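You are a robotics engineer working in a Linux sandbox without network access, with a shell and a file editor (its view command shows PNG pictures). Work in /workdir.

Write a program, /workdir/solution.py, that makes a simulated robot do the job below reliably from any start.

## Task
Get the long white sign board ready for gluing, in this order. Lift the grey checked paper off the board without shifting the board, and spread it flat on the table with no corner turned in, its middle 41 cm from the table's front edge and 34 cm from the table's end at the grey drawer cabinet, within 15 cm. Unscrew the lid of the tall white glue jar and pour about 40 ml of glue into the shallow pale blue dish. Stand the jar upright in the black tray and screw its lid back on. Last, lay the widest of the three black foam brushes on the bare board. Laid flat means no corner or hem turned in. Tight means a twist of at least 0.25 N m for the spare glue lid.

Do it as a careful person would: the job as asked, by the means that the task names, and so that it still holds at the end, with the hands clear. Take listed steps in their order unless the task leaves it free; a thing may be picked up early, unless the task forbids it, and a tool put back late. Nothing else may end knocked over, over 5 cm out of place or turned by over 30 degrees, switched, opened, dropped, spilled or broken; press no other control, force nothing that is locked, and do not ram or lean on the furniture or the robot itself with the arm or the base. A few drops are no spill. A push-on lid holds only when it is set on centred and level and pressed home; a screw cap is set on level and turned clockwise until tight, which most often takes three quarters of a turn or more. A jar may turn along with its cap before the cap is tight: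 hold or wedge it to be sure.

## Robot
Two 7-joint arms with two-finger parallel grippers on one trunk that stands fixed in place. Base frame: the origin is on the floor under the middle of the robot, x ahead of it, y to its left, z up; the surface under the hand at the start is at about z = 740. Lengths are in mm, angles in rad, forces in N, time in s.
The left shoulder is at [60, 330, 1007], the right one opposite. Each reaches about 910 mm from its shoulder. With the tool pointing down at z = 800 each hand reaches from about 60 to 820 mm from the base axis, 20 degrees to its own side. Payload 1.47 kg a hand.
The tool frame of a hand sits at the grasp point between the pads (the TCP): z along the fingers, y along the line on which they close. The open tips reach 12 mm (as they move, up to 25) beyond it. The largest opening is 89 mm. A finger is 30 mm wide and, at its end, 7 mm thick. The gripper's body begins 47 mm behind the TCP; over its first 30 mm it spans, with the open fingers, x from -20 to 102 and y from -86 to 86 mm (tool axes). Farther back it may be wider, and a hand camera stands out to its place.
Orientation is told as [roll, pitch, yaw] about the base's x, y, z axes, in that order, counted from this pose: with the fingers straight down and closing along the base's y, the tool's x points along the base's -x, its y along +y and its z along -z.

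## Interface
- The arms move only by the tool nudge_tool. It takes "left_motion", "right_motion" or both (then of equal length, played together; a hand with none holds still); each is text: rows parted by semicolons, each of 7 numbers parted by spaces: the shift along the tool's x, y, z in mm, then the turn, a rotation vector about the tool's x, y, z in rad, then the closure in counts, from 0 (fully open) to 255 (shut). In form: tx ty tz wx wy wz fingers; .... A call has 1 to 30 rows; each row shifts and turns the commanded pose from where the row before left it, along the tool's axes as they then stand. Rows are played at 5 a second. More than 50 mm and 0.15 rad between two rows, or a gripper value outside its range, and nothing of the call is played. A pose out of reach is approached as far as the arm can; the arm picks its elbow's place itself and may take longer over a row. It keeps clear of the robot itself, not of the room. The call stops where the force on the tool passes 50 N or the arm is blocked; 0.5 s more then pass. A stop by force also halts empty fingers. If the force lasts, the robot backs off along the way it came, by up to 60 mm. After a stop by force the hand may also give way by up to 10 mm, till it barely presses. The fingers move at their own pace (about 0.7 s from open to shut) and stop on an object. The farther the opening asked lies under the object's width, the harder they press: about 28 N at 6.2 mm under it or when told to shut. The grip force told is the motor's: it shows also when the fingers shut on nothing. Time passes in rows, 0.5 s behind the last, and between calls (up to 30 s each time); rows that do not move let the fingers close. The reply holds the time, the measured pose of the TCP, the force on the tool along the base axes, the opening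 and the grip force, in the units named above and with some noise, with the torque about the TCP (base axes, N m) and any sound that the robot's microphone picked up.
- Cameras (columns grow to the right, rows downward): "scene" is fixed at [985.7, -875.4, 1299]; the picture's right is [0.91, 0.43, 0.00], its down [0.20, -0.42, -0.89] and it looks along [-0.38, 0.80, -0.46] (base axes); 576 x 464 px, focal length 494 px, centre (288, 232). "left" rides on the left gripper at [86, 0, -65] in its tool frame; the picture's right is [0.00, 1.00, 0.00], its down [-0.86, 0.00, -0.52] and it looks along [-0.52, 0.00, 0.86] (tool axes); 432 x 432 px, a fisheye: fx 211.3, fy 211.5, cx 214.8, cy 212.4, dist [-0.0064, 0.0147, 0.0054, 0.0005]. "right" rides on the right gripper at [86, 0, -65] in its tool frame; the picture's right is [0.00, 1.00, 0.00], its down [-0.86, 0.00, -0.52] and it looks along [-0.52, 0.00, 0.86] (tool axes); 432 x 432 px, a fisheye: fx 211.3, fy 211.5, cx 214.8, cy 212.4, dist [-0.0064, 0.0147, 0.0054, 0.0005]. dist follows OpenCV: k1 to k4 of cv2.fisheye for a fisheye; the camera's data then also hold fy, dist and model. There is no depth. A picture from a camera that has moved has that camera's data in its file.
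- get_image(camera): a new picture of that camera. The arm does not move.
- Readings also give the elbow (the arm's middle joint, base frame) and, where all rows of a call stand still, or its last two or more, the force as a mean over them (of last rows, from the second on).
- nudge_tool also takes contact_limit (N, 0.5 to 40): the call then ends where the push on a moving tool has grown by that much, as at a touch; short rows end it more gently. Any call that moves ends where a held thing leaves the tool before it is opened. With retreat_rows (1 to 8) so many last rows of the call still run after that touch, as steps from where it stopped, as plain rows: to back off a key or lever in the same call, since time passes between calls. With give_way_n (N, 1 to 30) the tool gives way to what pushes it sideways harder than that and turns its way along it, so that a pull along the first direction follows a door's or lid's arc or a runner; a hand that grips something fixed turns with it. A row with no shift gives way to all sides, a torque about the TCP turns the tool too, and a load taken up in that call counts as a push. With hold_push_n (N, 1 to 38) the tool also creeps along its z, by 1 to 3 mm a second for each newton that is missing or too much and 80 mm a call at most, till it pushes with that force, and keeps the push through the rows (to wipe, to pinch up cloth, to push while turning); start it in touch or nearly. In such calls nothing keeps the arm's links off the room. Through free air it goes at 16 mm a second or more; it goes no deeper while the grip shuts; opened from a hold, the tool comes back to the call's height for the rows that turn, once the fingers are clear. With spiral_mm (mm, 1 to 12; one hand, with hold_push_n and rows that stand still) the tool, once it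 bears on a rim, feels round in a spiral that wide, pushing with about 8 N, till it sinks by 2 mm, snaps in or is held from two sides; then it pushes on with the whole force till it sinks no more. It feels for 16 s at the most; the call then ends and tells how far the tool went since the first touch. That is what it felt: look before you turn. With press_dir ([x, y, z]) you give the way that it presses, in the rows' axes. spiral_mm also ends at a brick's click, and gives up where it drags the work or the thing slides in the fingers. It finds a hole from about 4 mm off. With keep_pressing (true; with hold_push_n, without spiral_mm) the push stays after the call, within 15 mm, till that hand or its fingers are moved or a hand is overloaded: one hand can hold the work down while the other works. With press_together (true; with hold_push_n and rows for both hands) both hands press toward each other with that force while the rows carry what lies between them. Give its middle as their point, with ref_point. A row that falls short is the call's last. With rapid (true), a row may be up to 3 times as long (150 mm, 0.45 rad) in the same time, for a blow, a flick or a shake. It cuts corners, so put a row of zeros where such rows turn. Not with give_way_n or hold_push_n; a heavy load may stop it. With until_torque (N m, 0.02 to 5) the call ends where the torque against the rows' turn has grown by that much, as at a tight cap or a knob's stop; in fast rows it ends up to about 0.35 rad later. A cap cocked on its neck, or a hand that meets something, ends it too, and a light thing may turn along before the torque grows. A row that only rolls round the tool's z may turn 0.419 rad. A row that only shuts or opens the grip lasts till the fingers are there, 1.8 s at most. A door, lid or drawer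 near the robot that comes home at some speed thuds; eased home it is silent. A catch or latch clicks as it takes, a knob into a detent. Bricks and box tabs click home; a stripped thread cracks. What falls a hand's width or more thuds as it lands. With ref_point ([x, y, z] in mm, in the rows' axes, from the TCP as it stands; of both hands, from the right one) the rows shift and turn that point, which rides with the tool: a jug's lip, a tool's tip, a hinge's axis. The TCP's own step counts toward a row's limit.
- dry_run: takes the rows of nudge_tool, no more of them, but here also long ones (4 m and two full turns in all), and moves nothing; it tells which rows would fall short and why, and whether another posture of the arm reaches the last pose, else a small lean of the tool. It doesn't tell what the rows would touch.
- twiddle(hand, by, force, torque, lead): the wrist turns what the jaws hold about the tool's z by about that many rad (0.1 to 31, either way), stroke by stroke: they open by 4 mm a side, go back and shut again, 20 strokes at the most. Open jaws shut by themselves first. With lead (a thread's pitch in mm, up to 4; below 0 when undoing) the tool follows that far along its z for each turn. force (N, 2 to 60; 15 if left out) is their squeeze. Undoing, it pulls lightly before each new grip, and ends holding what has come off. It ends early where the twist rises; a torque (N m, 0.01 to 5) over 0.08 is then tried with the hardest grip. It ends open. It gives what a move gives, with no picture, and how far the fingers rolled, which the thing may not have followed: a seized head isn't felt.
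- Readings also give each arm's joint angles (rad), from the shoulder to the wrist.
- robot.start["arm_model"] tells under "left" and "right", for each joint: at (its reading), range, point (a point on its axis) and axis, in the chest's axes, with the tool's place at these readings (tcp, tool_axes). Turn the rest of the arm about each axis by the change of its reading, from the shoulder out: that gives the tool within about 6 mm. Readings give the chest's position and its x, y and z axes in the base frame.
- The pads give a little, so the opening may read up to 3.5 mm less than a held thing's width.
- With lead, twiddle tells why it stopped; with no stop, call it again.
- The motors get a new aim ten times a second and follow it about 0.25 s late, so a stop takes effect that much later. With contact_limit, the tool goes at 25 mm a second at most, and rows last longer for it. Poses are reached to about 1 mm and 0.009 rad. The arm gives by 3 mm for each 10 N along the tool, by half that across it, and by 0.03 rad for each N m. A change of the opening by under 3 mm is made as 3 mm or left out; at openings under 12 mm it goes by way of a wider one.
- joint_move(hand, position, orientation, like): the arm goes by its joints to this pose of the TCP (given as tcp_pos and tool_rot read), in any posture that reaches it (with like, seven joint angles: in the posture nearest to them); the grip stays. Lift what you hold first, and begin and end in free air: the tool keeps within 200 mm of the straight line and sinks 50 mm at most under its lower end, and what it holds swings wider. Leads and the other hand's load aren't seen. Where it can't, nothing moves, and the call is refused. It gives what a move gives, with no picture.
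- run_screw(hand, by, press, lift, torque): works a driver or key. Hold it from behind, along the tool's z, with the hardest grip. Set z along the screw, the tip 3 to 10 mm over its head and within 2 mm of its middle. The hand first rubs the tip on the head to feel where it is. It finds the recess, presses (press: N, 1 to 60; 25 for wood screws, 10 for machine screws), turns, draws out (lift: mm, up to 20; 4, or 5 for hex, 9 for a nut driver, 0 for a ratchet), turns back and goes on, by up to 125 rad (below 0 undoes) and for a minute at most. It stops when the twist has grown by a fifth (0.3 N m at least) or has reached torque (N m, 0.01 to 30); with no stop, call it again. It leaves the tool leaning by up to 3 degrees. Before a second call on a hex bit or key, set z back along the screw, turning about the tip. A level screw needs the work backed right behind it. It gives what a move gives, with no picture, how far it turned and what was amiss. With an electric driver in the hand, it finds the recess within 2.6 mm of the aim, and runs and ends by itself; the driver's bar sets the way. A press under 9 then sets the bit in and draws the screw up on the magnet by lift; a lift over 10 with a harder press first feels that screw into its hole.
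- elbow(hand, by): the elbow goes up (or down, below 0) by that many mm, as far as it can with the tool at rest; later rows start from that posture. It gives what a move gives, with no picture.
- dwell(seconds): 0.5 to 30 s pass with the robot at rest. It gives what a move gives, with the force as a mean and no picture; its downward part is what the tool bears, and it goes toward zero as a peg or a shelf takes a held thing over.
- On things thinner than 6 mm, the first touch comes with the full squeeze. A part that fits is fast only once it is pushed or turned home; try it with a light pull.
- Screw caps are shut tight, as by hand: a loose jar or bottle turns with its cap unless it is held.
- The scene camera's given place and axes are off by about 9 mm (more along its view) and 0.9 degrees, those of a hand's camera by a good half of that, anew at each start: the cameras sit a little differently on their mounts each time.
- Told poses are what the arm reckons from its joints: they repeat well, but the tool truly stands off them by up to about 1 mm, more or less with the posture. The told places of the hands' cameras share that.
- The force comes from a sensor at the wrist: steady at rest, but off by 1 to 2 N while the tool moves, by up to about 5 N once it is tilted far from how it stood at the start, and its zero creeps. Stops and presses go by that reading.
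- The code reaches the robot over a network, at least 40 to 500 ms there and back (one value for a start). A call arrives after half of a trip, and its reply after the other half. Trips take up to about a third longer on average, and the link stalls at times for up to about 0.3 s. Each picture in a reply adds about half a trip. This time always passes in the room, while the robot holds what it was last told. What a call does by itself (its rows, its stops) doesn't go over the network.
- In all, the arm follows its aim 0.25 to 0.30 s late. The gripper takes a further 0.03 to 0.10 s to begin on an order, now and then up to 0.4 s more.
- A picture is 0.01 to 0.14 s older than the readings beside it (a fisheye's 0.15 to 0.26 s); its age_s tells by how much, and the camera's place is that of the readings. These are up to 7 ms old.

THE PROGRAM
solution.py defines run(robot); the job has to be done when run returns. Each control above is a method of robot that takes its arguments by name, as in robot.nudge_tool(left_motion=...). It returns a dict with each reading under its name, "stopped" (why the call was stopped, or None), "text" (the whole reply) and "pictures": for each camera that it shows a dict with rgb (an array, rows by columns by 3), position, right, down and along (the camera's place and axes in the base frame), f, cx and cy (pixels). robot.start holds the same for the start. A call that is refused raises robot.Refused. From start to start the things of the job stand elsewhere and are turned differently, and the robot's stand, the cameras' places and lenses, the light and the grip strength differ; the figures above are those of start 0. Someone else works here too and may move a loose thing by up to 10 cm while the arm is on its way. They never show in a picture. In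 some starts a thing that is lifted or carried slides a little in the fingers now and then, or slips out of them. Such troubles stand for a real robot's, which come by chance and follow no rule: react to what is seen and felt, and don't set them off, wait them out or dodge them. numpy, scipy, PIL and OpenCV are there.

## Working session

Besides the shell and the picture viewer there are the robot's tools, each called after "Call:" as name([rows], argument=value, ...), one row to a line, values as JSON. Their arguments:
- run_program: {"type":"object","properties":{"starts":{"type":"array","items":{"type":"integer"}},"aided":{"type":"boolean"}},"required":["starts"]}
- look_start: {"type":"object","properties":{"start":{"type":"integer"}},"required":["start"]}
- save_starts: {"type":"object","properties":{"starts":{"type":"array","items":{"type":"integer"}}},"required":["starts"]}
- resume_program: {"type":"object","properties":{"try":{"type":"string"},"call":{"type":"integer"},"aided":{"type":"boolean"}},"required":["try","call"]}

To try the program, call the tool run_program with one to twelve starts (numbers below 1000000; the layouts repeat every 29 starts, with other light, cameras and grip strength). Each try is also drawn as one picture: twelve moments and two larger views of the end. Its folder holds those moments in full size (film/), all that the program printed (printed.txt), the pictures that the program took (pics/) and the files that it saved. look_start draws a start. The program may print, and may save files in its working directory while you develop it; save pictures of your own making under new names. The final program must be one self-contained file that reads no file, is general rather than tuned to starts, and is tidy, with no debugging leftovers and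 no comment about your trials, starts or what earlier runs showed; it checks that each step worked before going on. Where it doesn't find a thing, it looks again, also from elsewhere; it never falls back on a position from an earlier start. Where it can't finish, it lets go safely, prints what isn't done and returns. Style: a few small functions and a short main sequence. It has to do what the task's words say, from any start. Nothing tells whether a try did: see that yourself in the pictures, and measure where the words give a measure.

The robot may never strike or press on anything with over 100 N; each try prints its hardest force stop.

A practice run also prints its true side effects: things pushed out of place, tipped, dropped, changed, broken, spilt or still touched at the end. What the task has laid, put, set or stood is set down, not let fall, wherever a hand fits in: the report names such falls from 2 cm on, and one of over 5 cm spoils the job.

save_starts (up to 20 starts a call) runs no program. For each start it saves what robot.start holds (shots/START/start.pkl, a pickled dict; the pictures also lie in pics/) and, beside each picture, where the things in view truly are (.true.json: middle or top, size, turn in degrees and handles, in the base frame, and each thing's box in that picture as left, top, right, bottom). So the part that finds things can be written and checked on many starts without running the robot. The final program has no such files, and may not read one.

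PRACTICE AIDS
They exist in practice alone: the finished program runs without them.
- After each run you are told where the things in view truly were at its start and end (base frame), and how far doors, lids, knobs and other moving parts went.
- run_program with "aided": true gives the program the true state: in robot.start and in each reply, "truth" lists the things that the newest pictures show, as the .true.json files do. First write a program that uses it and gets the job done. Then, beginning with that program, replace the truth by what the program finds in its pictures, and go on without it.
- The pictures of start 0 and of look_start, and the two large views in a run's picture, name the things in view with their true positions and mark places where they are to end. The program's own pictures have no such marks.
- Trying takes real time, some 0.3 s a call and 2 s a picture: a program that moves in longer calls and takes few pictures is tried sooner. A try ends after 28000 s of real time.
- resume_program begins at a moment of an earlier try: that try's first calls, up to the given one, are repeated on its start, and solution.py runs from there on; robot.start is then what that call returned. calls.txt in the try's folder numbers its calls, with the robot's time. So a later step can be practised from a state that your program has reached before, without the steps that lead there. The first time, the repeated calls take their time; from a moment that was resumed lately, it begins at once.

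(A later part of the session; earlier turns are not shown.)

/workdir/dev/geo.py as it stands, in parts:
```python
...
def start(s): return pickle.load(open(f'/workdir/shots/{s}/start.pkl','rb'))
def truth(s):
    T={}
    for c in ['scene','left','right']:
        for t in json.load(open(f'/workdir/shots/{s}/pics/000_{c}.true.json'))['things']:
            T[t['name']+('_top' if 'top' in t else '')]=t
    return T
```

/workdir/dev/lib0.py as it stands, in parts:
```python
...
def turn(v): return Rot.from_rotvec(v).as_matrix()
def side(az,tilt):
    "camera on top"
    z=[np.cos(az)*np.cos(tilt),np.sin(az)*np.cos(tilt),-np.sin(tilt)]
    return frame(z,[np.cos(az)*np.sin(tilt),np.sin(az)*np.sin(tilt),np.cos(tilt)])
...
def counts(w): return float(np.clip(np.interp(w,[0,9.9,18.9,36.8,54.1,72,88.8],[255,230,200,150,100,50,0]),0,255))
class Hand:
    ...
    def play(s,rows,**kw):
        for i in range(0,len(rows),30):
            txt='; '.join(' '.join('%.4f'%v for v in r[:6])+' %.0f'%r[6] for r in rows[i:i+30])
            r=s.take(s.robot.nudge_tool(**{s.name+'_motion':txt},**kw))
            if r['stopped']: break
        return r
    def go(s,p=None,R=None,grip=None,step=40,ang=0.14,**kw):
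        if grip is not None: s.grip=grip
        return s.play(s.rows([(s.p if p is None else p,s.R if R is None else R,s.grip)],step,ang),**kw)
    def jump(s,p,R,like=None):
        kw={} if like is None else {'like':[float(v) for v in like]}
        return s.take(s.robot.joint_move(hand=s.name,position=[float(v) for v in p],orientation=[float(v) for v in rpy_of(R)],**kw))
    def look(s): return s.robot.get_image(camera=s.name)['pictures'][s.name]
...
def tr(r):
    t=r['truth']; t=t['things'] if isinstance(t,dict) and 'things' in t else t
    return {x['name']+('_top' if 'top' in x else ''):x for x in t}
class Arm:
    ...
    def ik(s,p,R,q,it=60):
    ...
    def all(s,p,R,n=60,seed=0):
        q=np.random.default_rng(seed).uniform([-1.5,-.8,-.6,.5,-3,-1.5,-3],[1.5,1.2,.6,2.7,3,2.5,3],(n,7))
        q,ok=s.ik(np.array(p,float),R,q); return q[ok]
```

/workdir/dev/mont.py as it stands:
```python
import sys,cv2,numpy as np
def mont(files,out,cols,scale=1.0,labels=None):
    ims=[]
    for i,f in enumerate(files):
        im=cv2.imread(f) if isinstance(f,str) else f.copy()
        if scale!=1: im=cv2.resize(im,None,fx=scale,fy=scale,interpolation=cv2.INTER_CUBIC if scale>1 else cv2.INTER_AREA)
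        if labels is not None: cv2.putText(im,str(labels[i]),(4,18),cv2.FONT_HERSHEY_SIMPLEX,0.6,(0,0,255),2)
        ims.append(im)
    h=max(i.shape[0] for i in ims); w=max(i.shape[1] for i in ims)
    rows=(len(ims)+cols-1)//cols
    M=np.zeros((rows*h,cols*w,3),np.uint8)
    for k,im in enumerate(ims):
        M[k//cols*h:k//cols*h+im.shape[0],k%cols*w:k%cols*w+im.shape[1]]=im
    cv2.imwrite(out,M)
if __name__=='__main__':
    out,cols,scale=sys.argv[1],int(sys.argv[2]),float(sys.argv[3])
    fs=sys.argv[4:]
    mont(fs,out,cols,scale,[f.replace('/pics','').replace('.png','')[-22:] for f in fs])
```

```bash
cd /workdir; for f in e3 e5 e6 e7; do echo "#### $f"; cat dev/$f.py; done; ls runs/013_start0 runs/013_start0/pics
```

```text
#### e3
def run(robot):
    L,H=Hand(robot,'left'),Hand(robot,'right'); H.grip=255
    L.go([450,450,1000]); L.say()
    H.go([510,160,850],down(0.1),step=20); H.say()
    H.go([510,160,780],step=10); H.say()
    H.go([510,160,755],contact_limit=2); H.say('touch'); H.look()
    H.go(H.p+[0,0,3]); H.say()
    rows=[[0,0,0,0,0,0,c] for c in np.linspace(255,counts(70),8)]; H.grip=counts(70)
    H.play(rows); H.say('open'); H.look(); print(tr(H.last)['long gingham paper'])
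    H.go(H.p+[0,0,120],step=15); H.say('up'); H.look()
    print(tr(H.last)['long gingham paper'],tr(H.last)['long sign board'])
#### e5
def st(r):
    T=tr(r); return [(k,T[k]['centre'],T[k].get('yaw'),T[k].get('tilt')) for k in ('spare glue jar','spare glue lid') if k in T]
def run(robot):
    L,H=Hand(robot,'left'),Hand(robot,'right'); L.grip=255
    op=counts(64)
    H.play([[0,0,0,0,0,0.3,op]]*2); H.say()
    for k in range(7):
        H.play([[0,0,0,0,0,0,255]]); H.say('grip')
        if k==0:
          for j in range(4):
            H.play([[0,0,0,0,0,-0.075,255]]); H.say('  t'); 
          H.play([[0,0,-0.15,0,0,-0.3,255]]*3)
        else: H.play([[0,0,-0.15,0,0,-0.3,255]]*4)
        H.say('turned'); print(st(H.last)); 
        H.play([[0,0,-3,0,0,0,255]]+[[0,0,0,0,0,0,255]]*3); H.say('pull'); print(st(H.last))
        if k==0: L.look()
        if abs(H.F[2])<2: break
        H.play([[0,0,3,0,0,0,255]])
        H.play([[0,0,0,0,0,0,op]])
        H.play([[0,0,0,0,0,0.3,op]]*4)
    H.grip=255
    H.play([[0,0,-10,0,0,0,255]]*3); H.say(); print(H.last['text']); L.look(); H.look()
    H.play([[0,0,-20,0,0,0,255]]*4); L.look(); H.look();print(H.last['truth'])
#### e6
def run(robot):
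    L,H=Hand(robot,'left'),Hand(robot,'right'); L.grip=255; H.grip=255
    T=tr(robot.start); D=np.array(T['glue dish']['centre'])
    az=-1.7; tilt=0.175; d=np.array([np.cos(az),np.sin(az),0]); e=np.array([-d[1],d[0],0]); up=np.array([0,0,1.])
    H.go([439,-430,1000])
    L.go(L.p+[0,0,65],step=15); L.say()
    def pose(th):
        c=np.array([D[0],D[1],858])-e*(41*np.sin(th)+22*np.cos(th)+5)
        return c-10*d, turn(-d*th)@side(az,tilt)
    L.go(*pose(0),step=15); L.say(); L.look()
    RH=side(1.57,0.5); cam=D+np.array([0,-150,170]); H.go(cam-RH@[86,0,-65]+[0,-60,60],RH); H.go(cam-RH@[86,0,-65],RH); H.say(); H.look()
    for deg in (40,55,60,64,68,72,75,78,81,84,87,90):
        L.go(*pose(np.radians(deg)),ang=0.04); L.take(robot.dwell(seconds=2)); print(deg,L.last['time_s'],L.F,L.M); L.look(); H.look()
        T=tr(L.last); print(T.get('spare glue jar'))
    L.go(*pose(0),ang=0.1); L.take(robot.dwell(seconds=2)); L.say(); L.look(); H.look()
#### e7
def st(r):
    T=tr(r); return [(k[11:],T[k]['centre'],T[k].get('yaw'),T[k].get('tilt')) for k in ('spare glue jar','spare glue lid') if k in T]
def say(H,tag): print(tag,H.p,'F',H.F,'M',H.M,H.width,H.last['stopped'] and H.last['stopped'][:70],st(H.last),[ (k,v) for k,v in H.last.items() if 'sound' in k or 'heard' in k])
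def run(robot):
    L,H=Hand(robot,'left'),Hand(robot,'right'); L.grip=255; H.grip=255
    P=np.array([342.,-46,743])
    az=-1.9; tilt=0.175; d=np.array([np.cos(az),np.sin(az),0])
    H.go([400,-300,950],frame([0,0,-1],d))
    G=np.array([P[0],P[1],0])-10*d
    L.go(G+[0,0,858],side(az,tilt),step=15); L.go(G+[0,0,808],step=10); L.say()
    L.go(G+[0,0,790],contact_limit=2,step=3); say(L,'down'); L.look()
    RH=frame([0,0,-1],d)@turn([0,0,-0.6])
    H.go([P[0],P[1],950],RH); H.go([P[0],P[1],875]); H.go([P[0],P[1],875]); H.say(); L.look(); H.look()
    H.go([P[0],P[1],845],contact_limit=3,step=3); say(H,'on'); L.look()
    op=counts(64)
    for k in range(8):
        H.play([[0,0,0.15,0,0,0.3,255]]*4,until_torque=0.4); say(H,'turn')
        if H.last['stopped']: print(H.last['text']); break
        H.play([[0,0,0,0,0,0,op]]); H.play([[0,0,0,0,0,-0.3,op]]*4); H.play([[0,0,0,0,0,0,255]]); 
    L.look()
    for k in range(4):
        H.play([[0,0,0,0,0,0.04,255]]); say(H,'more')
runs/013_start0:
calls.txt
film
film.png
pics
printed.txt
solution.py

runs/013_start0/pics:
151_left.json
151_left.png
155_left.json
155_left.png
157_right.json
157_right.png
159_left.json
159_left.png
197_left.json
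197_left.png
```

```bash
cd /workdir; cut -c1-400 runs/013_start0/printed.txt | head -40; python3 dev/mont.py v/a.png 3 0.9 runs/013_start0/pics/*.png
```

```text
 left t 182.2 p [345.5 -36.8 808.2] rpy [0.005 1.396 1.252] F [ 0.5  0.6 -0.7] M [-0.04  0.01 -0.05] w 54.5 gf 26.5 q [ 0.54  0.55 -0.14  2.31  1.63  1.45 -2.85] stop None
down [345.5 -37.  801.8] F [0.8 0.3 0.5] M [-0.06 -0.01 -0.07] 54.5 stopped in row 5 (left hand): the force on the tool changed by as much [('jar', [344.0, -42.0, 794.0], 123.0, 5), ('lid', [399.0, -164.0, 747.0], 94.0, 0)] []
 right t 189.7 p [339.5 -53.4 927.7] rpy [0.024 0.005 1.763] F [-0.1 -0.2  0.3] M [ 0.03 -0.01  0.  ] w 0.0 gf 20.3 q [-0.19  2.06  2.38  2.2  -1.53  2.49 -3.06] stop None
on [337.2 -52.5 917.3] F [-0.4  0.1 -0.3] M [-0.01 -0.05  0.  ] 0.0 None [('jar', [343.0, -42.0, 794.0], 123.0, 5), ('lid', [399.0, -164.0, 747.0], 94.0, 0)] []
turn [337.6 -52.3 916.5] F [ 0.1 -0.3  0.3] M [0.04 0.01 0.  ] 0.0 None [('jar', [343.0, -42.0, 794.0], 123.0, 5), ('lid', [399.0, -164.0, 747.0], 94.0, 0)] []
turn [337.  -52.6 916.4] F [-0.6 -0.8 -0.1] M [ 0.1  -0.07  0.  ] 0.0 None [('jar', [343.0, -42.0, 794.0], 123.0, 5), ('lid', [399.0, -164.0, 747.0], 94.0, 0)] []
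turn [336.9 -52.6 916.4] F [-0.3 -0.2  0.2] M [ 0.03 -0.03  0.  ] 0.0 None [('jar', [343.0, -42.0, 794.0], 123.0, 5), ('lid', [399.0, -164.0, 747.0], 94.0, 0)] []
turn [337.  -52.2 915.6] F [-0.3 -0.4 -0.2] M [ 0.05 -0.05  0.  ] 0.0 None [('jar', [343.0, -42.0, 794.0], 123.0, 5), ('lid', [399.0, -164.0, 747.0], 94.0, 0)] []
turn [337.6 -53.  915.7] F [-0.1 -0.6  0.1] M [ 0.08 -0.01  0.  ] 0.0 None [('jar', [343.0, -42.0, 794.0], 123.0, 5), ('lid', [399.0, -164.0, 747.0], 94.0, 0)] []
turn [337.3 -52.4 914.7] F [-0.2 -0.3  0.1] M [ 0.03 -0.03  0.  ] 0.0 None [('jar', [343.0, -42.0, 794.0], 123.0, 5), ('lid', [399.0, -164.0, 747.0], 94.0, 0)] []
turn [337.2 -52.5 914.7] F [ 0.2 -0.6  0.1] M [ 0.07  0.03 -0.02] 0.0 None [('jar', [343.0, -42.0, 794.0], 123.0, 5), ('lid', [399.0, -164.0, 747.0], 94.0, 0)] []
turn [337.1 -53.  914.3] F [-0.3 -0.1  0. ] M [ 0.01 -0.04  0.  ] 0.0 None [('jar', [343.0, -42.0, 794.0], 123.0, 5), ('lid', [399.0, -164.0, 747.0], 94.0, 0)] []
more [337.2 -53.  914.2] F [-0.6 -0.3  0.1] M [ 0.04 -0.1   0.01] 0.0 None [('jar', [343.0, -42.0, 794.0], 123.0, 5), ('lid', [399.0, -164.0, 747.0], 94.0, 0)] []
more [336.8 -52.8 913.9] F [-0.2 -0.4  0.1] M [ 0.04 -0.04  0.  ] 0.0 None [('jar', [343.0, -42.0, 794.0], 123.0, 5), ('lid', [399.0, -164.0, 747.0], 94.0, 0)] []
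more [336.9 -52.7 913.9] F [0.  0.  0.3] M [-0.01 -0.01  0.  ] 0.0 None [('jar', [343.0, -42.0, 794.0], 123.0, 5), ('lid', [399.0, -164.0, 747.0], 94.0, 0)] []
more [337.8 -52.4 914.3] F [ 0.2 -0.2  0.3] M [ 0.03  0.01 -0.01] 0.0 None [('jar', [343.0, -42.0, 794.0], 123.0, 5), ('lid', [399.0, -164.0, 747.0], 94.0, 0)] []
```

View /workdir/v/a.png

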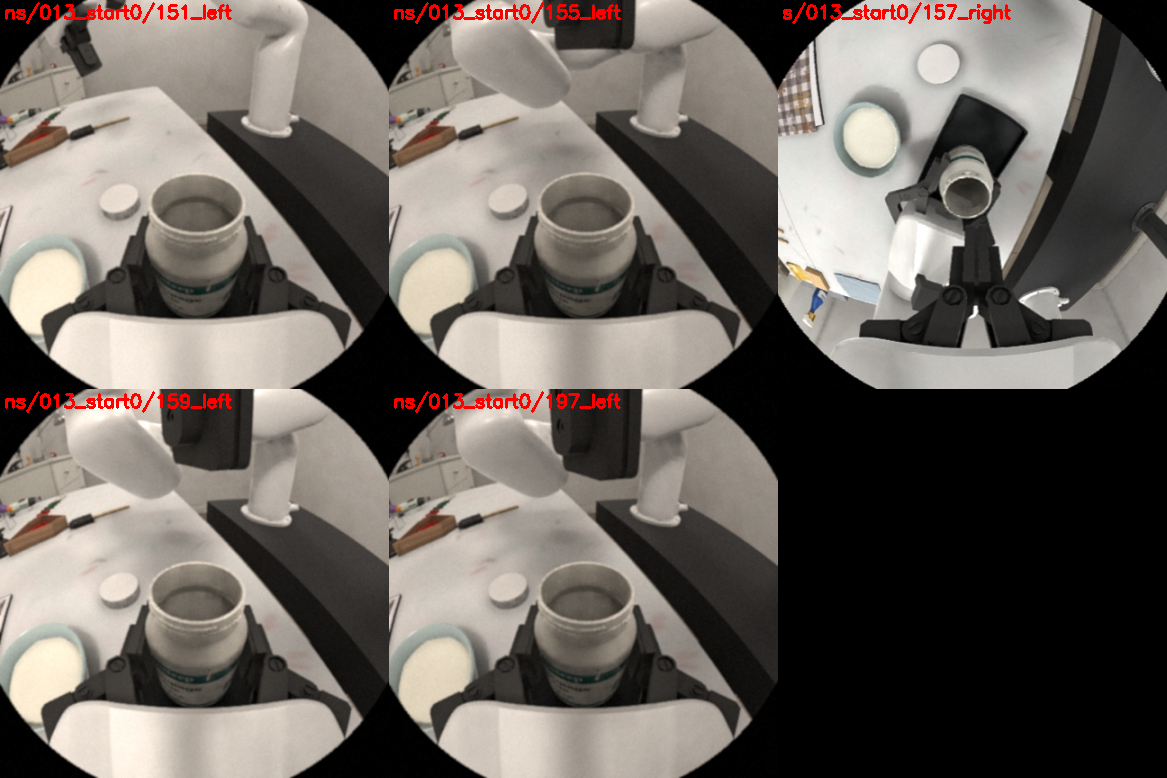

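View /workdir/runs/013_start0/film.png

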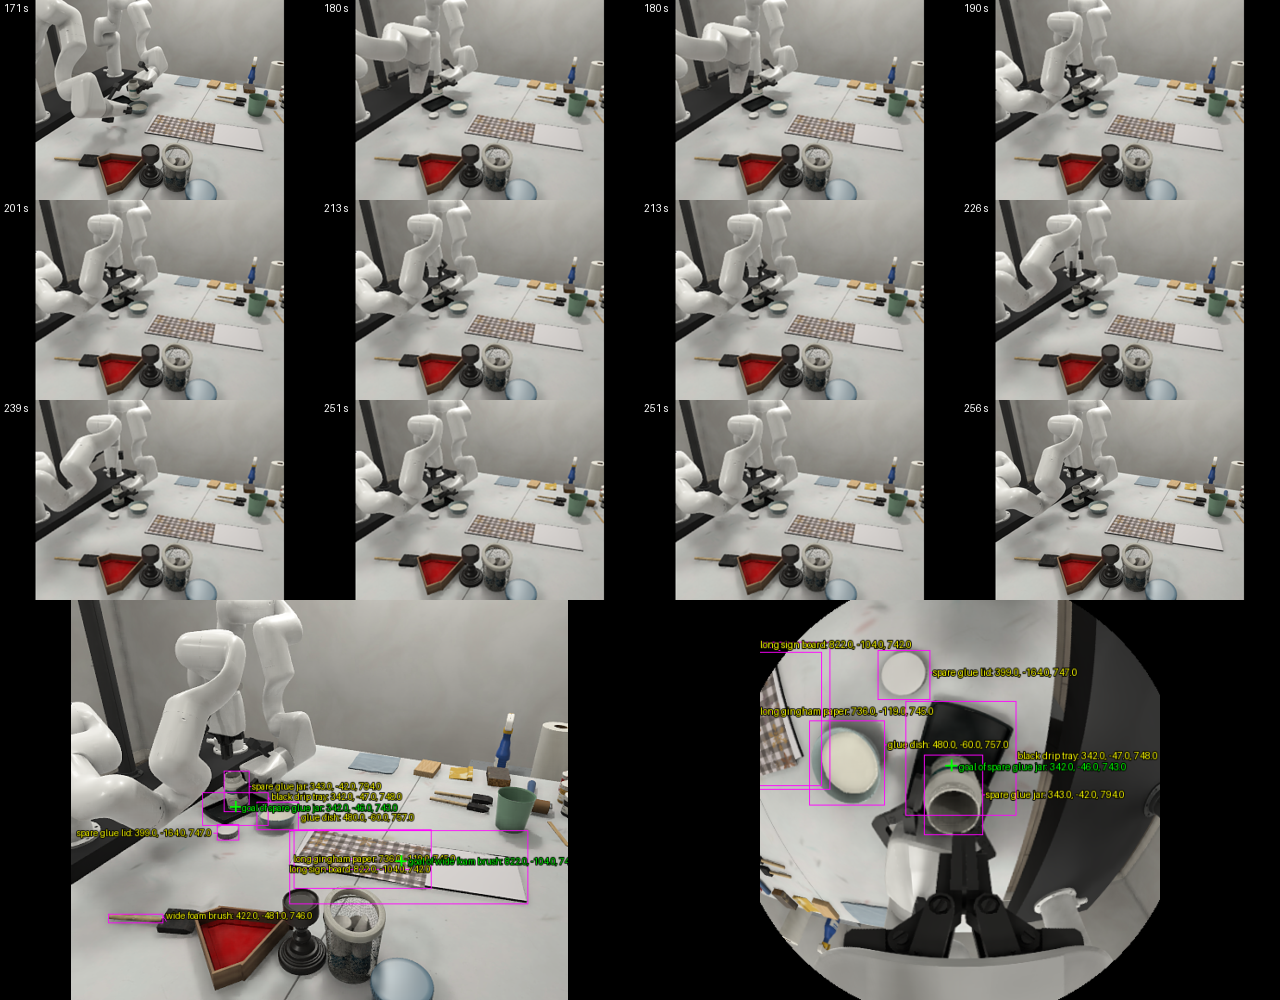

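View /workdir/start0/pics/000_scene.png

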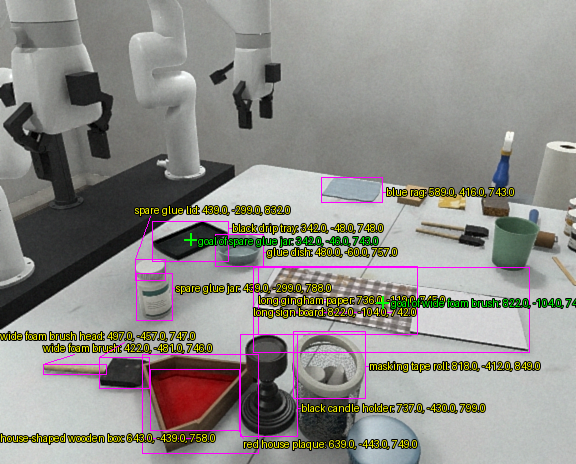

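```bash
cd /workdir; cat dev/lay.py; ls v | head -50; python3 - <<'E'
import sys; sys.path.insert(0,'dev')
from geo import *
T=truth(0)
for k,v in T.items(): print(k,{a:b for a,b in v.items() if a not in('name','box')})
print(json.load(open('shots/0/pics/000_scene.true.json')).keys())
E
```

```text
from geo import *; from mont import mont
ims=[]
for s in range(29):
    T=truth(s); res=3.5
    im=np.full((int(1300/res),int(1500/res),3),255,np.uint8)
    def px(p): return (int((750-p[1])/res),int((1290-p[0])/res))
    def rect(t,col):
        c=np.array(t.get('centre',t.get('top'))[:2]); a=np.radians(t['yaw']); u=np.array([np.cos(a),np.sin(a)]); v=np.array([-u[1],u[0]])
        pts=[px(c+i*u*t['size'][0]/2+j*v*t['size'][1]/2) for i,j in [(1,1),(1,-1),(-1,-1),(-1,1)]]
        cv2.polylines(im,[np.array(pts)],True,col,1)
    g=T['left of the table_top']['top']; off=np.array([g[0]-635,g[1]-170])
    cv2.line(im,px([g[0]-410,g[1]+340]),px([g[0]-410,-750]),(150,150,150)); cv2.line(im,px([g[0]-410,g[1]+340]),px([1290,g[1]+340]),(150,150,150))
    rect(T['left of the table_top'],(0,200,0)); rect(T['long sign board'],(0,0,0)); rect(T['black drip tray'],(0,0,0)); rect(T['wide foam brush'],(0,120,200))
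    cv2.polylines(im,[np.array([px(p) for p in T['long gingham paper']['corners']])],True,(200,0,200),1)
    if 'wide foam brush head' in T: cv2.fillPoly(im,[np.array([px(p) for p in T['wide foam brush head']['corners']])],(0,0,0))
    cv2.circle(im,px(T['spare glue jar']['centre']),int(28/res),(0,0,255),-1); cv2.circle(im,px(T['glue dish']['centre']),int(52/res),(255,100,0),1)
    for p,r in [((643,-439),80),((737,-430),40),((818,-412),55),((589,416),75),((863,221),30),((960,130),42)]: cv2.circle(im,px(np.array(p)+off),int(r/res),(150,150,150),1)
    for y in (330,-330):
        cv2.circle(im,px([60,y]),int(63/res),(0,0,0),1); cv2.circle(im,px([60,y]),int(750/res),(220,220,220),1)
    cv2.rectangle(im,(0,0),(im.shape[1]-1,im.shape[0]-1),(0,0,0))
    ims.append(im)
mont(ims[:16],'/workdir/v/a.png',4,1,range(16)); mont(ims[16:],'/workdir/v/b.png',4,1,range(16,29))
for s in range(29):
    T=truth(s); b=T['long sign board']; a=np.radians(b['yaw']); u=np.array([np.cos(a),np.sin(a)]); v=np.array([-u[1],u[0]])
    C=np.array(T['long gingham paper']['own_corners'])[:,:2]-b['centre'][:2]
    if s<4: print(s,np.round(C@u),np.round(C@v))
a.png
b.png
long gingham paper {'centre': [736.0, -119.0, 745.0], 'corners': [[884.0, -177.0, 745.0], [867.0, -28.0, 745.0], [588.0, -60.0, 745.0], [605.0, -209.0, 745.0]], 'top_z': 745.0, 'own_corners': [[588.0, -60.0, 745.0], [605.0, -209.0, 745.0], [884.0, -177.0, 745.0], [867.0, -28.0, 745.0]], 'lies_open': 1.0}
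left of the table_top {'top': [635.0, 170.0, 740.0], 'size': [310.0, 320.0], 'yaw': -90.0}
spare glue jar {'centre': [439.0, -299.0, 788.0], 'size': [56.0, 56.0, 96.0], 'yaw': 153.0, 'tilt': 0, 'foot_top_z': [740.0, 836.0]}
glue dish {'centre': [480.0, -60.0, 757.0], 'size': [104.0, 101.0, 33.0], 'yaw': -90.0, 'tilt': 0, 'foot_top_z': [740.0, 773.0]}
black drip tray_top {'top': [342.0, -46.0, 743.0], 'size': [83.0, 134.0], 'yaw': -18.0}
wide foam brush {'centre': [422.0, -481.0, 746.0], 'size': [103.0, 10.0, 10.0], 'yaw': 18.0, 'tilt': 1, 'foot_top_z': [740.0, 751.0]}
long sign board {'centre': [822.0, -104.0, 742.0], 'size': [150.0, 480.0, 5.0], 'yaw': -80.0, 'tilt': 0, 'foot_top_z': [740.0, 745.0]}
spare glue lid {'centre': [439.0, -299.0, 832.0], 'size': [51.0, 50.0, 15.0], 'yaw': 153.0, 'tilt': 0, 'foot_top_z': [824.0, 839.0]}
black drip tray {'centre': [342.0, -48.0, 748.0], 'size': [99.0, 153.0, 16.0], 'yaw': -18.0, 'tilt': 0, 'foot_top_z': [740.0, 756.0]}
wide foam brush head {'centre': [497.0, -457.0, 747.0], 'corners': [[540.0, -468.0, 747.0], [526.0, -422.0, 747.0], [465.0, -442.0, 747.0], [480.0, -488.0, 747.0]], 'top_z': 753.0}
house-shaped wooden box {'centre': [643.0, -439.0, 758.0], 'size': [157.0, 149.0, 36.0], 'yaw': -130.0, 'tilt': 0, 'foot_top_z': [740.0, 776.0]}
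red house plaque {'centre': [639.0, -443.0, 749.0], 'size': [132.0, 127.0, 11.0], 'yaw': -130.0, 'tilt': 0, 'foot_top_z': [743.0, 754.0]}
black candle holder {'centre': [737.0, -430.0, 799.0], 'size': [80.0, 80.0, 119.0], 'yaw': -90.0, 'tilt': 0, 'foot_top_z': [740.0, 859.0]}
masking tape roll {'centre': [818.0, -412.0, 849.0], 'size': [115.0, 91.0, 12.0], 'yaw': -55.0, 'tilt': 0, 'foot_top_z': [843.0, 855.0]}
blue rag {'centre': [589.0, 416.0, 743.0], 'corners': [[665.0, 347.0, 746.0], [654.0, 494.0, 743.0], [507.0, 486.0, 743.0], [519.0, 339.0, 743.0]], 'top_z': 746.0, 'own_corners': [[507.0, 486.0, 743.0], [519.0, 339.0, 743.0], [665.0, 347.0, 746.0], [654.0, 494.0, 743.0]], 'lies_open': 1.0}
dict_keys(['time_s', 'things'])
```

```bash
cd /workdir; python3 dev/lay.py >/dev/null; python3 - <<'E'
import sys; sys.path.insert(0,'dev')
from geo import *
for s in range(29):
    T=truth(s); g=T['left of the table_top']['top']; c=lambda k:[int(v) for v in T[k]['centre'][:2]]
    h=T.get('wide foam brush head',{}).get('centre',[0,0])[:2]
    print(s,'goal',[int(v) for v in g],'jar',c('spare glue jar'),'dish',c('glue dish'),'tray',c('black drip tray'),int(T['black drip tray']['yaw']),'br',c('wide foam brush'),[int(v) for v in h],'pap',c('long gingham paper'),'brd',c('long sign board'),int(T['long sign board']['yaw']),'chest',np.round(start(s)['chest position']))
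E
```

```text
0 goal [635, 170, 740] jar [439, -299] dish [480, -60] tray [342, -48] -18 br [422, -481] [497, -457] pap [736, -119] brd [822, -104] -80 chest [   0.    0. 1007.]
1 goal [635, 120, 740] jar [379, -195] dish [480, -110] tray [262, -322] -2 br [320, -523] [243, -540] pap [1006, -165] brd [919, -167] 92 chest [  -0.   -0. 1007.]
2 goal [635, 270, 740] jar [410, -292] dish [480, 40] tray [286, 18] 3 br [446, -445] [432, -368] pap [761, -10] brd [841, -45] -113 chest [   0.   -0. 1007.]
3 goal [635, 70, 740] jar [309, -142] dish [480, -160] tray [310, -272] 0 br [395, -385] [421, -460] pap [1015, -273] brd [929, -285] 99 chest [   0.    0. 1007.]
4 goal [635, 170, 740] jar [464, -221] dish [480, -60] tray [314, -246] 169 br [434, -456] [411, -380] pap [759, -92] brd [836, -133] -118 chest [   0.   -0. 1007.]
5 goal [685, 120, 740] jar [455, -218] dish [530, -110] tray [357, -175] 2 br [397, -421] [470, -452] pap [959, -229] brd [872, -232] 92 chest [   0.   -0. 1007.]
6 goal [635, 470, 740] jar [425, -94] dish [480, 240] tray [336, 237] -6 br [359, 1] [290, -38] pap [830, 181] brd [917, 188] -85 chest [  -0.   -0. 1007.]
7 goal [635, 570, 740] jar [431, 123] dish [480, 340] tray [310, 205] 179 br [361, -14] [284, -28] pap [850, 338] brd [937, 331] -94 chest [   0.   -0. 1007.]
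8 goal [635, 120, 740] jar [286, -401] dish [480, -110] tray [368, -260] 172 br [372, -425] [351, -501] pap [790, -242] brd [874, -218] -74 chest [  -0.    0. 1007.]
9 goal [685, 170, 740] jar [504, -180] dish [530, -60] tray [342, -62] 81 br [416, -233] [386, -160] pap [943, -105] brd [856, -113] 96 chest [  -0.   -0. 1007.]
10 goal [635, 170, 740] jar [447, -239] dish [480, -60] tray [307, -19] -180 br [299, -450] [347, -512] pap [761, -142] brd [848, -149] -94 chest [  -0.   -0. 1007.]
11 goal [635, 170, 740] jar [440, -385] dish [480, -60] tray [288, -5] -131 br [464, -269] [395, -309] pap [779, -177] brd [865, -192] -99 chest [   0.   -0. 1007.]
12 goal [635, 70, 740] jar [248, -442] dish [480, -160] tray [305, -187] -71 br [352, -292] [273, -286] pap [816, -235] brd [903, -234] -89 chest [  -0.   -0. 1007.]
13 goal [635, 170, 740] jar [336, -31] dish [480, -60] tray [409, -330] -8 br [297, -506] [374, -523] pap [995, -139] brd [912, -165] 108 chest [  -0.    0. 1007.]
14 goal [635, 220, 740] jar [374, 28] dish [480, -10] tray [270, -203] -5 br [259, -554] [0, 0] pap [790, -66] brd [872, -37] -70 chest [   0.    0. 1007.]
15 goal [635, 170, 740] jar [289, -228] dish [480, -60] tray [328, -12] 92 br [381, -340] [428, -276] pap [767, -139] brd [854, -148] -95 chest [   0.    0. 1007.]
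16 goal [635, 170, 740] jar [289, -322] dish [480, -60] tray [287, -149] 102 br [465, -290] [390, -313] pap [853, 40] brd [852, -47] 180 chest [   0.    0. 1007.]
17 goal [635, 170, 740] jar [433, -377] dish [480, -60] tray [289, -150] 88 br [421, -179] [460, -247] pap [833, -188] brd [920, -192] -92 chest [  -0.    0. 1007.]
18 goal [635, 120, 740] jar [385, -457] dish [480, -110] tray [317, -193] -136 br [315, -368] [376, -319] pap [792, -175] brd [876, -198] -104 chest [  -0.   -0. 1007.]
19 goal [685, 170, 740] jar [357, -319] dish [530, -60] tray [346, -30] 87 br [449, -366] [417, -438] pap [988, -175] brd [901, -179] 93 chest [  -0.   -0. 1007.]
20 goal [635, 120, 740] jar [276, -87] dish [480, -110] tray [443, -379] 162 br [261, -430] [197, -385] pap [822, -191] brd [842, -106] -13 chest [   0.    0. 1007.]
21 goal [635, 170, 740] jar [474, -197] dish [480, -60] tray [286, -116] -47 br [403, -325] [329, -297] pap [772, -70] brd [859, -78] -95 chest [  -0.   -0. 1007.]
22 goal [635, 170, 740] jar [471, -339] dish [480, -60] tray [277, -247] 180 br [427, -415] [502, -437] pap [746, -179] brd [833, -189] -96 chest [   0.   -0. 1007.]
23 goal [635, 170, 740] jar [456, -172] dish [480, -60] tray [324, -31] -133 br [314, -370] [365, -430] pap [705, -235] brd [792, -232] -87 chest [   0.   -0. 1007.]
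24 goal [635, 170, 740] jar [459, -258] dish [480, -60] tray [304, -93] 152 br [461, -431] [394, -390] pap [870, -154] brd [952, -124] -70 chest [  -0.   -0. 1007.]
25 goal [635, 120, 740] jar [355, -71] dish [480, -110] tray [272, -265] 8 br [462, -594] [398, -547] pap [956, -121] brd [876, -155] 114 chest [  -0.    0. 1007.]
26 goal [635, 170, 740] jar [255, -200] dish [480, -60] tray [336, 42] 177 br [408, -384] [409, -305] pap [968, -78] brd [881, -79] 91 chest [   0.   -0. 1007.]
27 goal [635, 220, 740] jar [339, 34] dish [480, -10] tray [448, -266] 163 br [353, -434] [334, -358] pap [801, -137] brd [888, -144] -94 chest [   0.   -0. 1007.]
28 goal [635, 220, 740] jar [455, -228] dish [480, -10] tray [312, -36] 96 br [280, -482] [226, -425] pap [794, -31] brd [881, -26] -86 chest [  -0.    0. 1007.]
```

View /workdir/v/a.png

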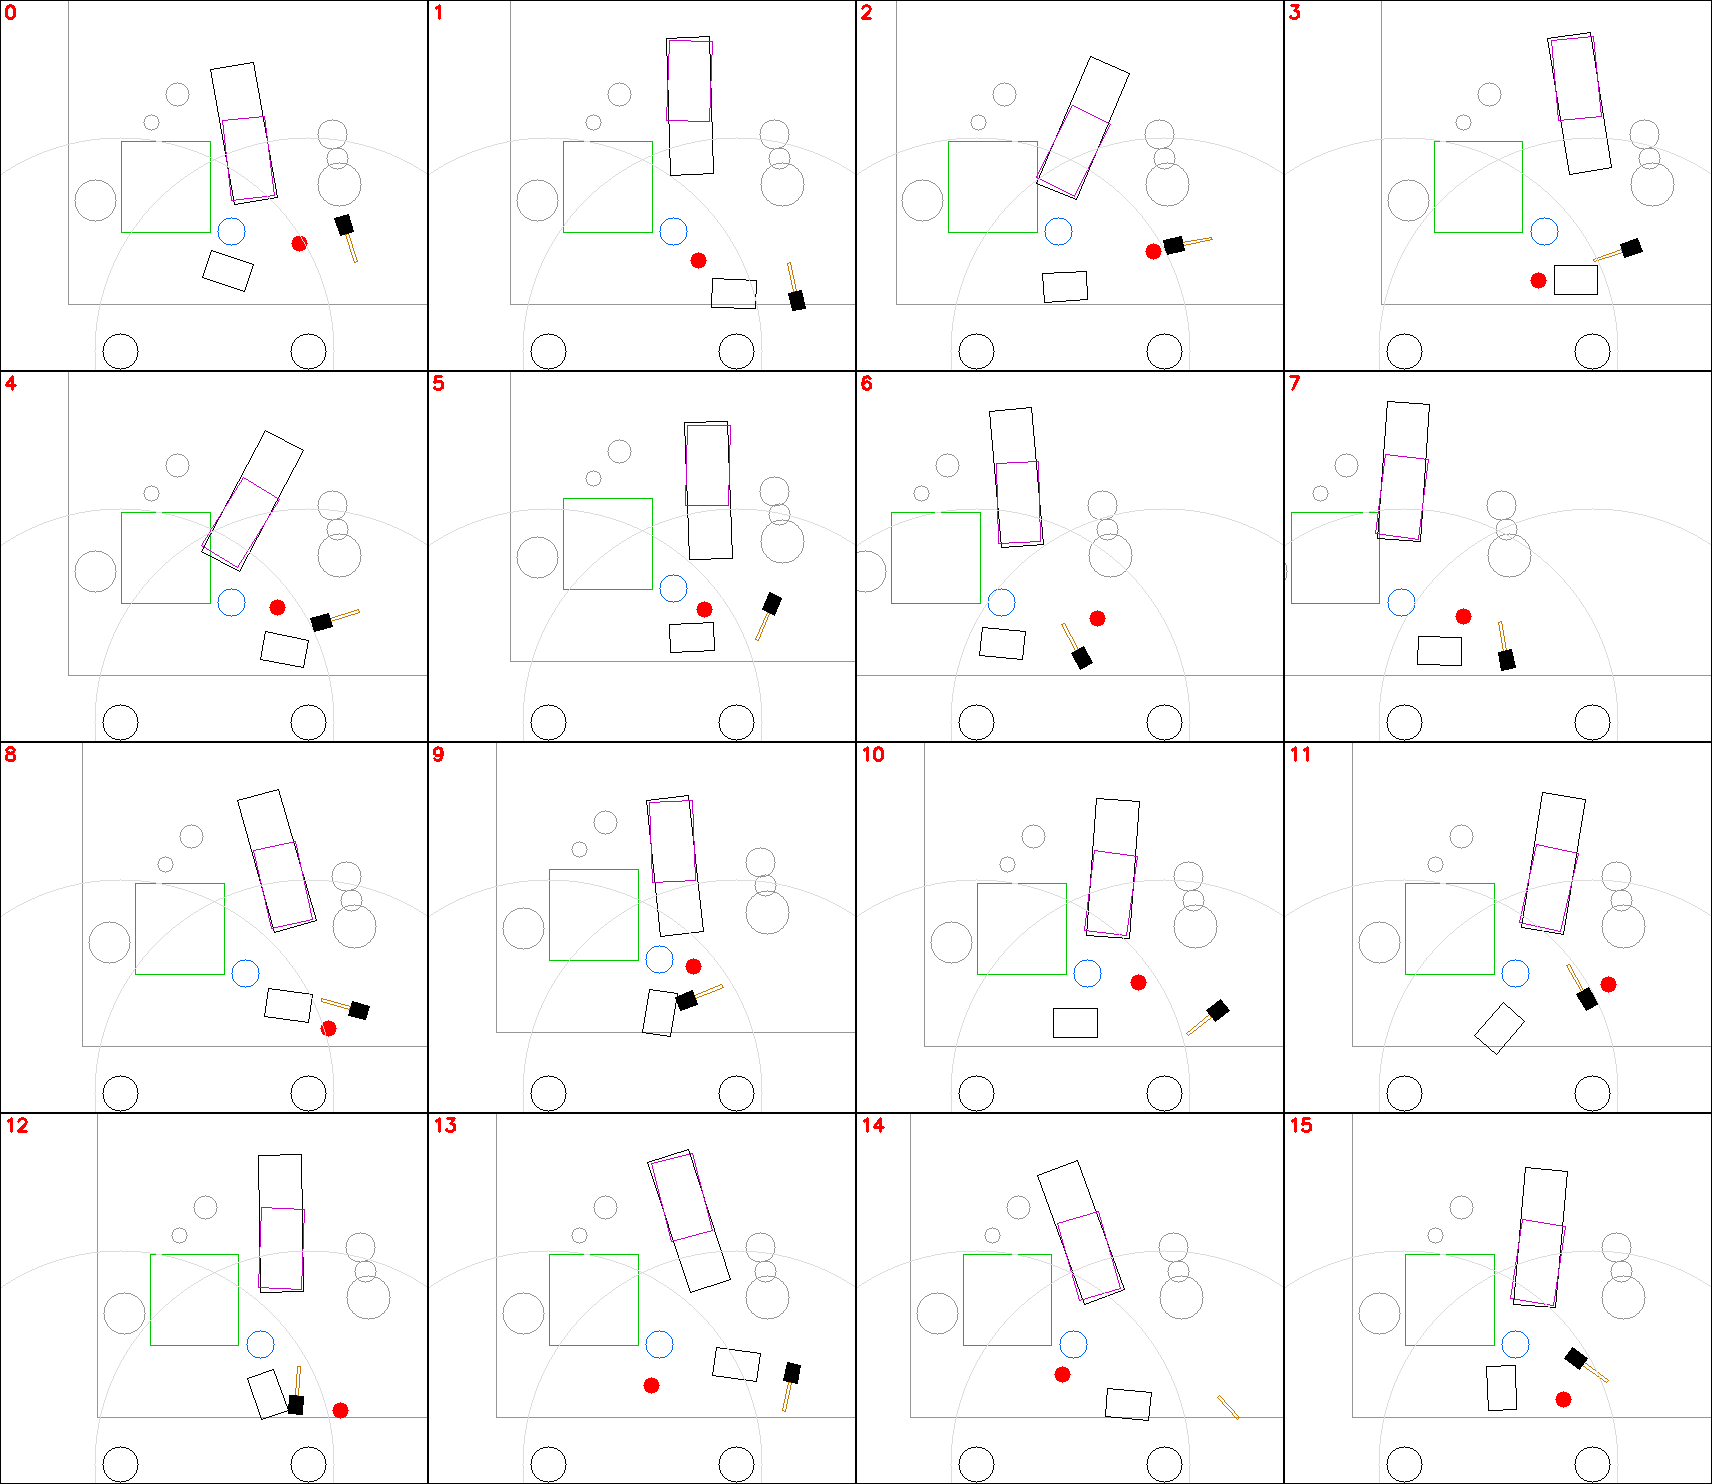

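```bash
cd /workdir; cat > dev/e8.py <<'E'
def run(robot):
    L,H=Hand(robot,'left'),Hand(robot,'right'); A=Arm(robot.start,'left')
    H.go([300,-600,1100])
    def track(q,p0,R0,p1,R1,n=20):
        w=Rot.from_matrix(R0.T@R1).as_rotvec()
        for k in range(1,n+1): q,ok=A.ik(p0+(np.array(p1)-p0)*k/n,R0@turn(w*k/n),q,8)
        return np.round(q[0],2)
    def mv(p,R,tag):
        pr=track(L.q,L.p,L.R,p,R); t=L.last['time_s']; L.go(p,R,step=25,ang=0.1); print(tag,'got',np.round(L.q,2),'pred',pr,'err',np.round(np.linalg.norm(L.p-p),1),'dt',round(L.last['time_s']-t,1))
    p=np.array([400.,-150,950])
    for j7 in (-2.6,-2.2,2.5):
        R=side(-0.95,0.175); Q=A.all(p,R,200); Q=Q[(Q[:,5]>0)&(abs(Q[:,2])<1.5)]; q=Q[np.argmin(abs(Q[:,6]-j7))]
        t=L.last['time_s']
        try: L.jump(p,R,q)
        except robot.Refused as e: print('refused',e); continue
        print('like',np.round(q,2),'got',np.round(L.q,2),'dt',L.last['time_s']-t)
        L.play([[0,0,0,0,0,0,0]]*10); print('still',np.round(L.q,2))
        mv(p+[0,0,-60],R,'down'); mv(p+[60,120,-60],R,'side'); mv(p+[60,120,-60],side(-0.5,.175),'az+'); mv(p+[60,120,-60],side(-1.3,.175),'az-'); mv(p,R,'back')
        for k in (1,2):
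            P=p+[0,30*k,0]; q,ok=A.ik(P,R,L.q); t=L.last['time_s']; L.jump(P,R,q[0]); print('small jump',np.round(q[0],2),np.round(L.q,2),L.p,'dt',round(L.last['time_s']-t,2))
    print(L.last['text'])
E
cd dev; cat lib0.py e8.py > ../solution.py
```

```text
(no output)
```

Call:
run_program(starts=[0])

```text
start 0: the program ran to its end; ended at 58 s after 28 calls; force stops 0; side effects: none; picture: runs/014_start0/film.png
truly, at the start (base frame, mm): long gingham paper middle [736.0, -119.0, 745.0], its own corners [[588.0, -60.0, 745.0], [605.0, -209.0, 745.0], [884.0, -177.0, 745.0], [867.0, -28.0, 745.0]], 100% lying open; left of the table top [635.0, 170.0, 740.0], turned -90.0 degrees; spare glue jar middle [439.0, -299.0, 788.0], turned 153.0 degrees; glue dish middle [480.0, -60.0, 757.0], turned -90.0 degrees; black drip tray top [342.0, -46.0, 743.0], turned -18.0 degrees; wide foam brush middle [422.0, -481.0, 746.0], turned 18.0 degrees; long sign board middle [822.0, -104.0, 742.0], turned -80.0 degrees; spare glue lid middle [439.0, -299.0, 832.0], turned 153.0 degrees; black drip tray middle [342.0, -48.0, 748.0], turned -18.0 degrees; wide foam brush head middle [497.0, -457.0, 747.0]; house-shaped wooden box middle [643.0, -439.0, 758.0], turned -130.0 degrees; red house plaque middle [639.0, -443.0, 749.0], turned -130.0 degrees; black candle holder middle [737.0, -430.0, 799.0], turned -90.0 degrees; masking tape roll middle [818.0, -412.0, 849.0], turned -55.0 degrees; blue rag middle [589.0, 416.0, 743.0], its own corners [[507.0, 486.0, 743.0], [519.0, 339.0, 743.0], [665.0, 347.0, 746.0], [654.0, 494.0, 743.0]], 100% lying open
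truly, at the end (base frame, mm): long gingham paper middle [736.0, -119.0, 745.0], its own corners [[588.0, -60.0, 745.0], [605.0, -209.0, 745.0], [884.0, -177.0, 745.0], [867.0, -28.0, 745.0]], 100% lying open; left of the table top [635.0, 170.0, 740.0], turned -90.0 degrees; spare glue jar middle [439.0, -299.0, 788.0], turned 153.0 degrees; glue dish middle [480.0, -60.0, 757.0], turned -90.0 degrees; black drip tray top [342.0, -46.0, 743.0], turned -18.0 degrees; wide foam brush middle [422.0, -481.0, 746.0], turned 18.0 degrees; long sign board middle [822.0, -104.0, 742.0], turned -80.0 degrees; black drip tray middle [342.0, -48.0, 748.0], turned -18.0 degrees; spare glue lid middle [439.0, -299.0, 832.0], turned 153.0 degrees; wide foam brush head middle [497.0, -457.0, 747.0]
2.38 -3.05  0.9   2.03] err 34.5 dt 1.3
side got [-1.03  1.87  1.31  2.42 -3.06  0.52  1.13] pred [-1.02  1.86  1.32  2.42 -3.05  0.52  1.14] err 1.0 dt 2.3
az+ got [-1.07  2.02  1.3   2.47 -3.05  0.65  0.97] pred [-0.7   1.23  1.36  2.61 -3.05  1.33  1.94] err 4.6 dt 1.4
az- got [-0.89  1.65  1.29  2.14 -2.7  -0.02  0.89] pred [-0.9   1.66  1.28  2.14 -2.66 -0.02  0.85] err 0.7 dt 2.0
back got [-0.58  1.78  1.52  2.41 -3.01  0.92  1.28] pred [-0.59  1.98  1.53  2.42 -3.01  0.95  1.08] err 1.4 dt 2.1
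small jump [-0.7   1.77  1.5   2.48 -2.99  0.88  1.27] [-0.7   1.77  1.5   2.48 -2.99  0.88  1.28] [ 399.8 -119.3  949. ] dt 1.3
small jump [-0.81  1.75  1.48  2.55 -2.98  0.83  1.27] [-0.81  1.75  1.48  2.55 -2.98  0.83  1.26] [400.1 -90.3 950. ] dt 1.3
like [-0.52  1.07  1.47  2.39 -3.    0.82  1.99] got [-0.52  1.1   1.48  2.39 -3.    0.83  1.95] dt 2.0
still [-0.52  1.1   1.48  2.39 -3.    0.83  1.95]
down got [-0.54  1.41  1.44  2.39 -3.05  0.88  1.68] pred [-0.44  1.15  1.31  2.38 -3.05  0.9   2.04] err 34.7 dt 1.4
side got [-1.03  1.87  1.32  2.42 -3.05  0.52  1.11] pred [-1.02  1.86  1.32  2.42 -3.05  0.52  1.14] err 0.5 dt 2.4
az+ got [-1.07  2.01  1.29  2.46 -3.05  0.64  0.99] pred [-0.7   1.23  1.36  2.61 -3.05  1.33  1.94] err 1.2 dt 1.6
az- got [-0.89  1.65  1.29  2.13 -2.71 -0.03  0.9 ] pred [-0.89  1.66  1.29  2.14 -2.68 -0.03  0.88] err 0.5 dt 1.8
back got [-0.58  1.79  1.52  2.41 -3.    0.92  1.27] pred [-0.59  1.98  1.53  2.42 -3.01  0.95  1.09] err 1.5 dt 2.3
small jump [-0.7   1.78  1.5   2.48 -2.99  0.88  1.26] [-0.7   1.78  1.5   2.48 -2.99  0.87  1.26] [ 400.  -120.3  950.1] dt 1.3
small jump [-0.82  1.76  1.48  2.55 -2.98  0.83  1.25] [-0.82  1.76  1.48  2.55 -2.98  0.82  1.25] [399.9 -89.7 950.4] dt 1.2
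time_s: 57.4
left_tcp_pos: [399.9, -89.7, 950.4]
left_tool_rot: [0.023, 1.396, 2.212]
left_ft_force: [0.4, 0.4, 0.4]
left_moment: [0.02, 0.02, -0.1]
left_width: 88.8
left_gripper_force: 0.1
left_joint angles: [-0.817, 1.765, 1.48, 2.546, -2.976, 0.822, 1.253]
left_elbow: [294.0, 502.9, 946.2]
right_tcp_pos: [300.0, -600.0, 1099.7]
right_tool_rot: [0.0, 0.0, 0.0]
right_ft_force: [-0.1, 0.1, 0.1]
right_moment: [-0.02, -0.01, 0.0]
right_width: 88.8
right_gripper_force: 0.0
right_joint angles: [-1.299, -0.421, 0.351, 2.04, 0.141, 1.499, 2.155]
right_elbow: [56.9, -253.1, 1294.9]
chest position: [0.2, 0.1, 1007.0]
chest axes: [[1.0, 0.0, 0.0], [0.0, 1.0, 0.0], [0.0, 0.0, 1.0]]
hardest press of base, trunk or arm so far: 42 N
stops so far: 3
```

```bash
cd /workdir; cat > dev/e9.py <<'E'
def paper(H,tag):
    r=H.robot.get_image(camera='scene'); T=tr(r); p=T.get('long gingham paper',{}); b=T.get('long sign board',{})
    print(tag,'open',p.get('lies_open'),'top',p.get('top_z'),p.get('own_corners'),'board',b.get('centre'),b.get('yaw'),'w',H.width,'z',H.p[2],'F',H.F)
def run(robot):
    L,H=Hand(robot,'left'),Hand(robot,'right'); A=Arm(robot.start,'right'); T=tr(robot.start)
    L.go([350,500,1050])
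    P=T['long gingham paper']; key=int(P['centre'][0]); W={736:24,761:32,759:40,790:50}[key]
    C=np.array(P['own_corners'])[:,:2]; c=C.mean(0); e=[C[1]-C[0],C[2]-C[1]]; u=max(e,key=np.linalg.norm); u/=np.linalg.norm(u)
    if u[0]<0: u=-u
    g=c-u*(140-20); az=np.arctan2(u[1],u[0]); R=side(az,np.pi/2)
    p=np.array([*g,830.]); q,ok=A.ik(p,R,[0,0.3,0,1.5,0,1.2,0],100); H.jump(p,R,q[0])
    H.go([*g,780],grip=counts(W),step=25); H.go([*g,760],contact_limit=3,step=5); print('W',W); paper(H,'touch')
    z0=H.p[2]
    H.play([[0,0,0,0,0,0,counts(W)]]*3+[[0,0,0,0,0,0,k] for k in np.linspace(counts(W),255,8)]+[[0,0,0,0,0,0,255]]*3,hold_push_n=4); H.grip=255; paper(H,'pinch')
    H.go(H.p+[0,0,90],step=10); paper(H,'lift'); H.look()
    G=np.array(T['left of the table_top']['top']); g=G[:2]-[120,0]; R=side(0,np.pi/2)
    H.go([*g,H.p[2]],R,step=20,ang=0.07); H.go([*g,780],step=10); H.go([*g,755],contact_limit=2,step=5); paper(H,'down')
    H.play([[0,0,0,0,0,0,255]]*3+[[0,0,0,0,0,0,k] for k in np.linspace(255,counts(W+8),10)]+[[0,0,0,0,0,0,counts(W+8)]]*3,hold_push_n=4); H.grip=counts(W+8); paper(H,'spread')
    H.go(H.p+[0,0,70],step=10); paper(H,'off'); H.look()
    H.go(grip=255); H.go([*g,790]); H.go([*g,755],contact_limit=8,step=5); paper(H,'press')
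    H.go(H.p+[0,0,70],step=10); paper(H,'off'); H.look()
E
cd dev; cat lib0.py e9.py > ../solution.py
```

```text
(no output)
```

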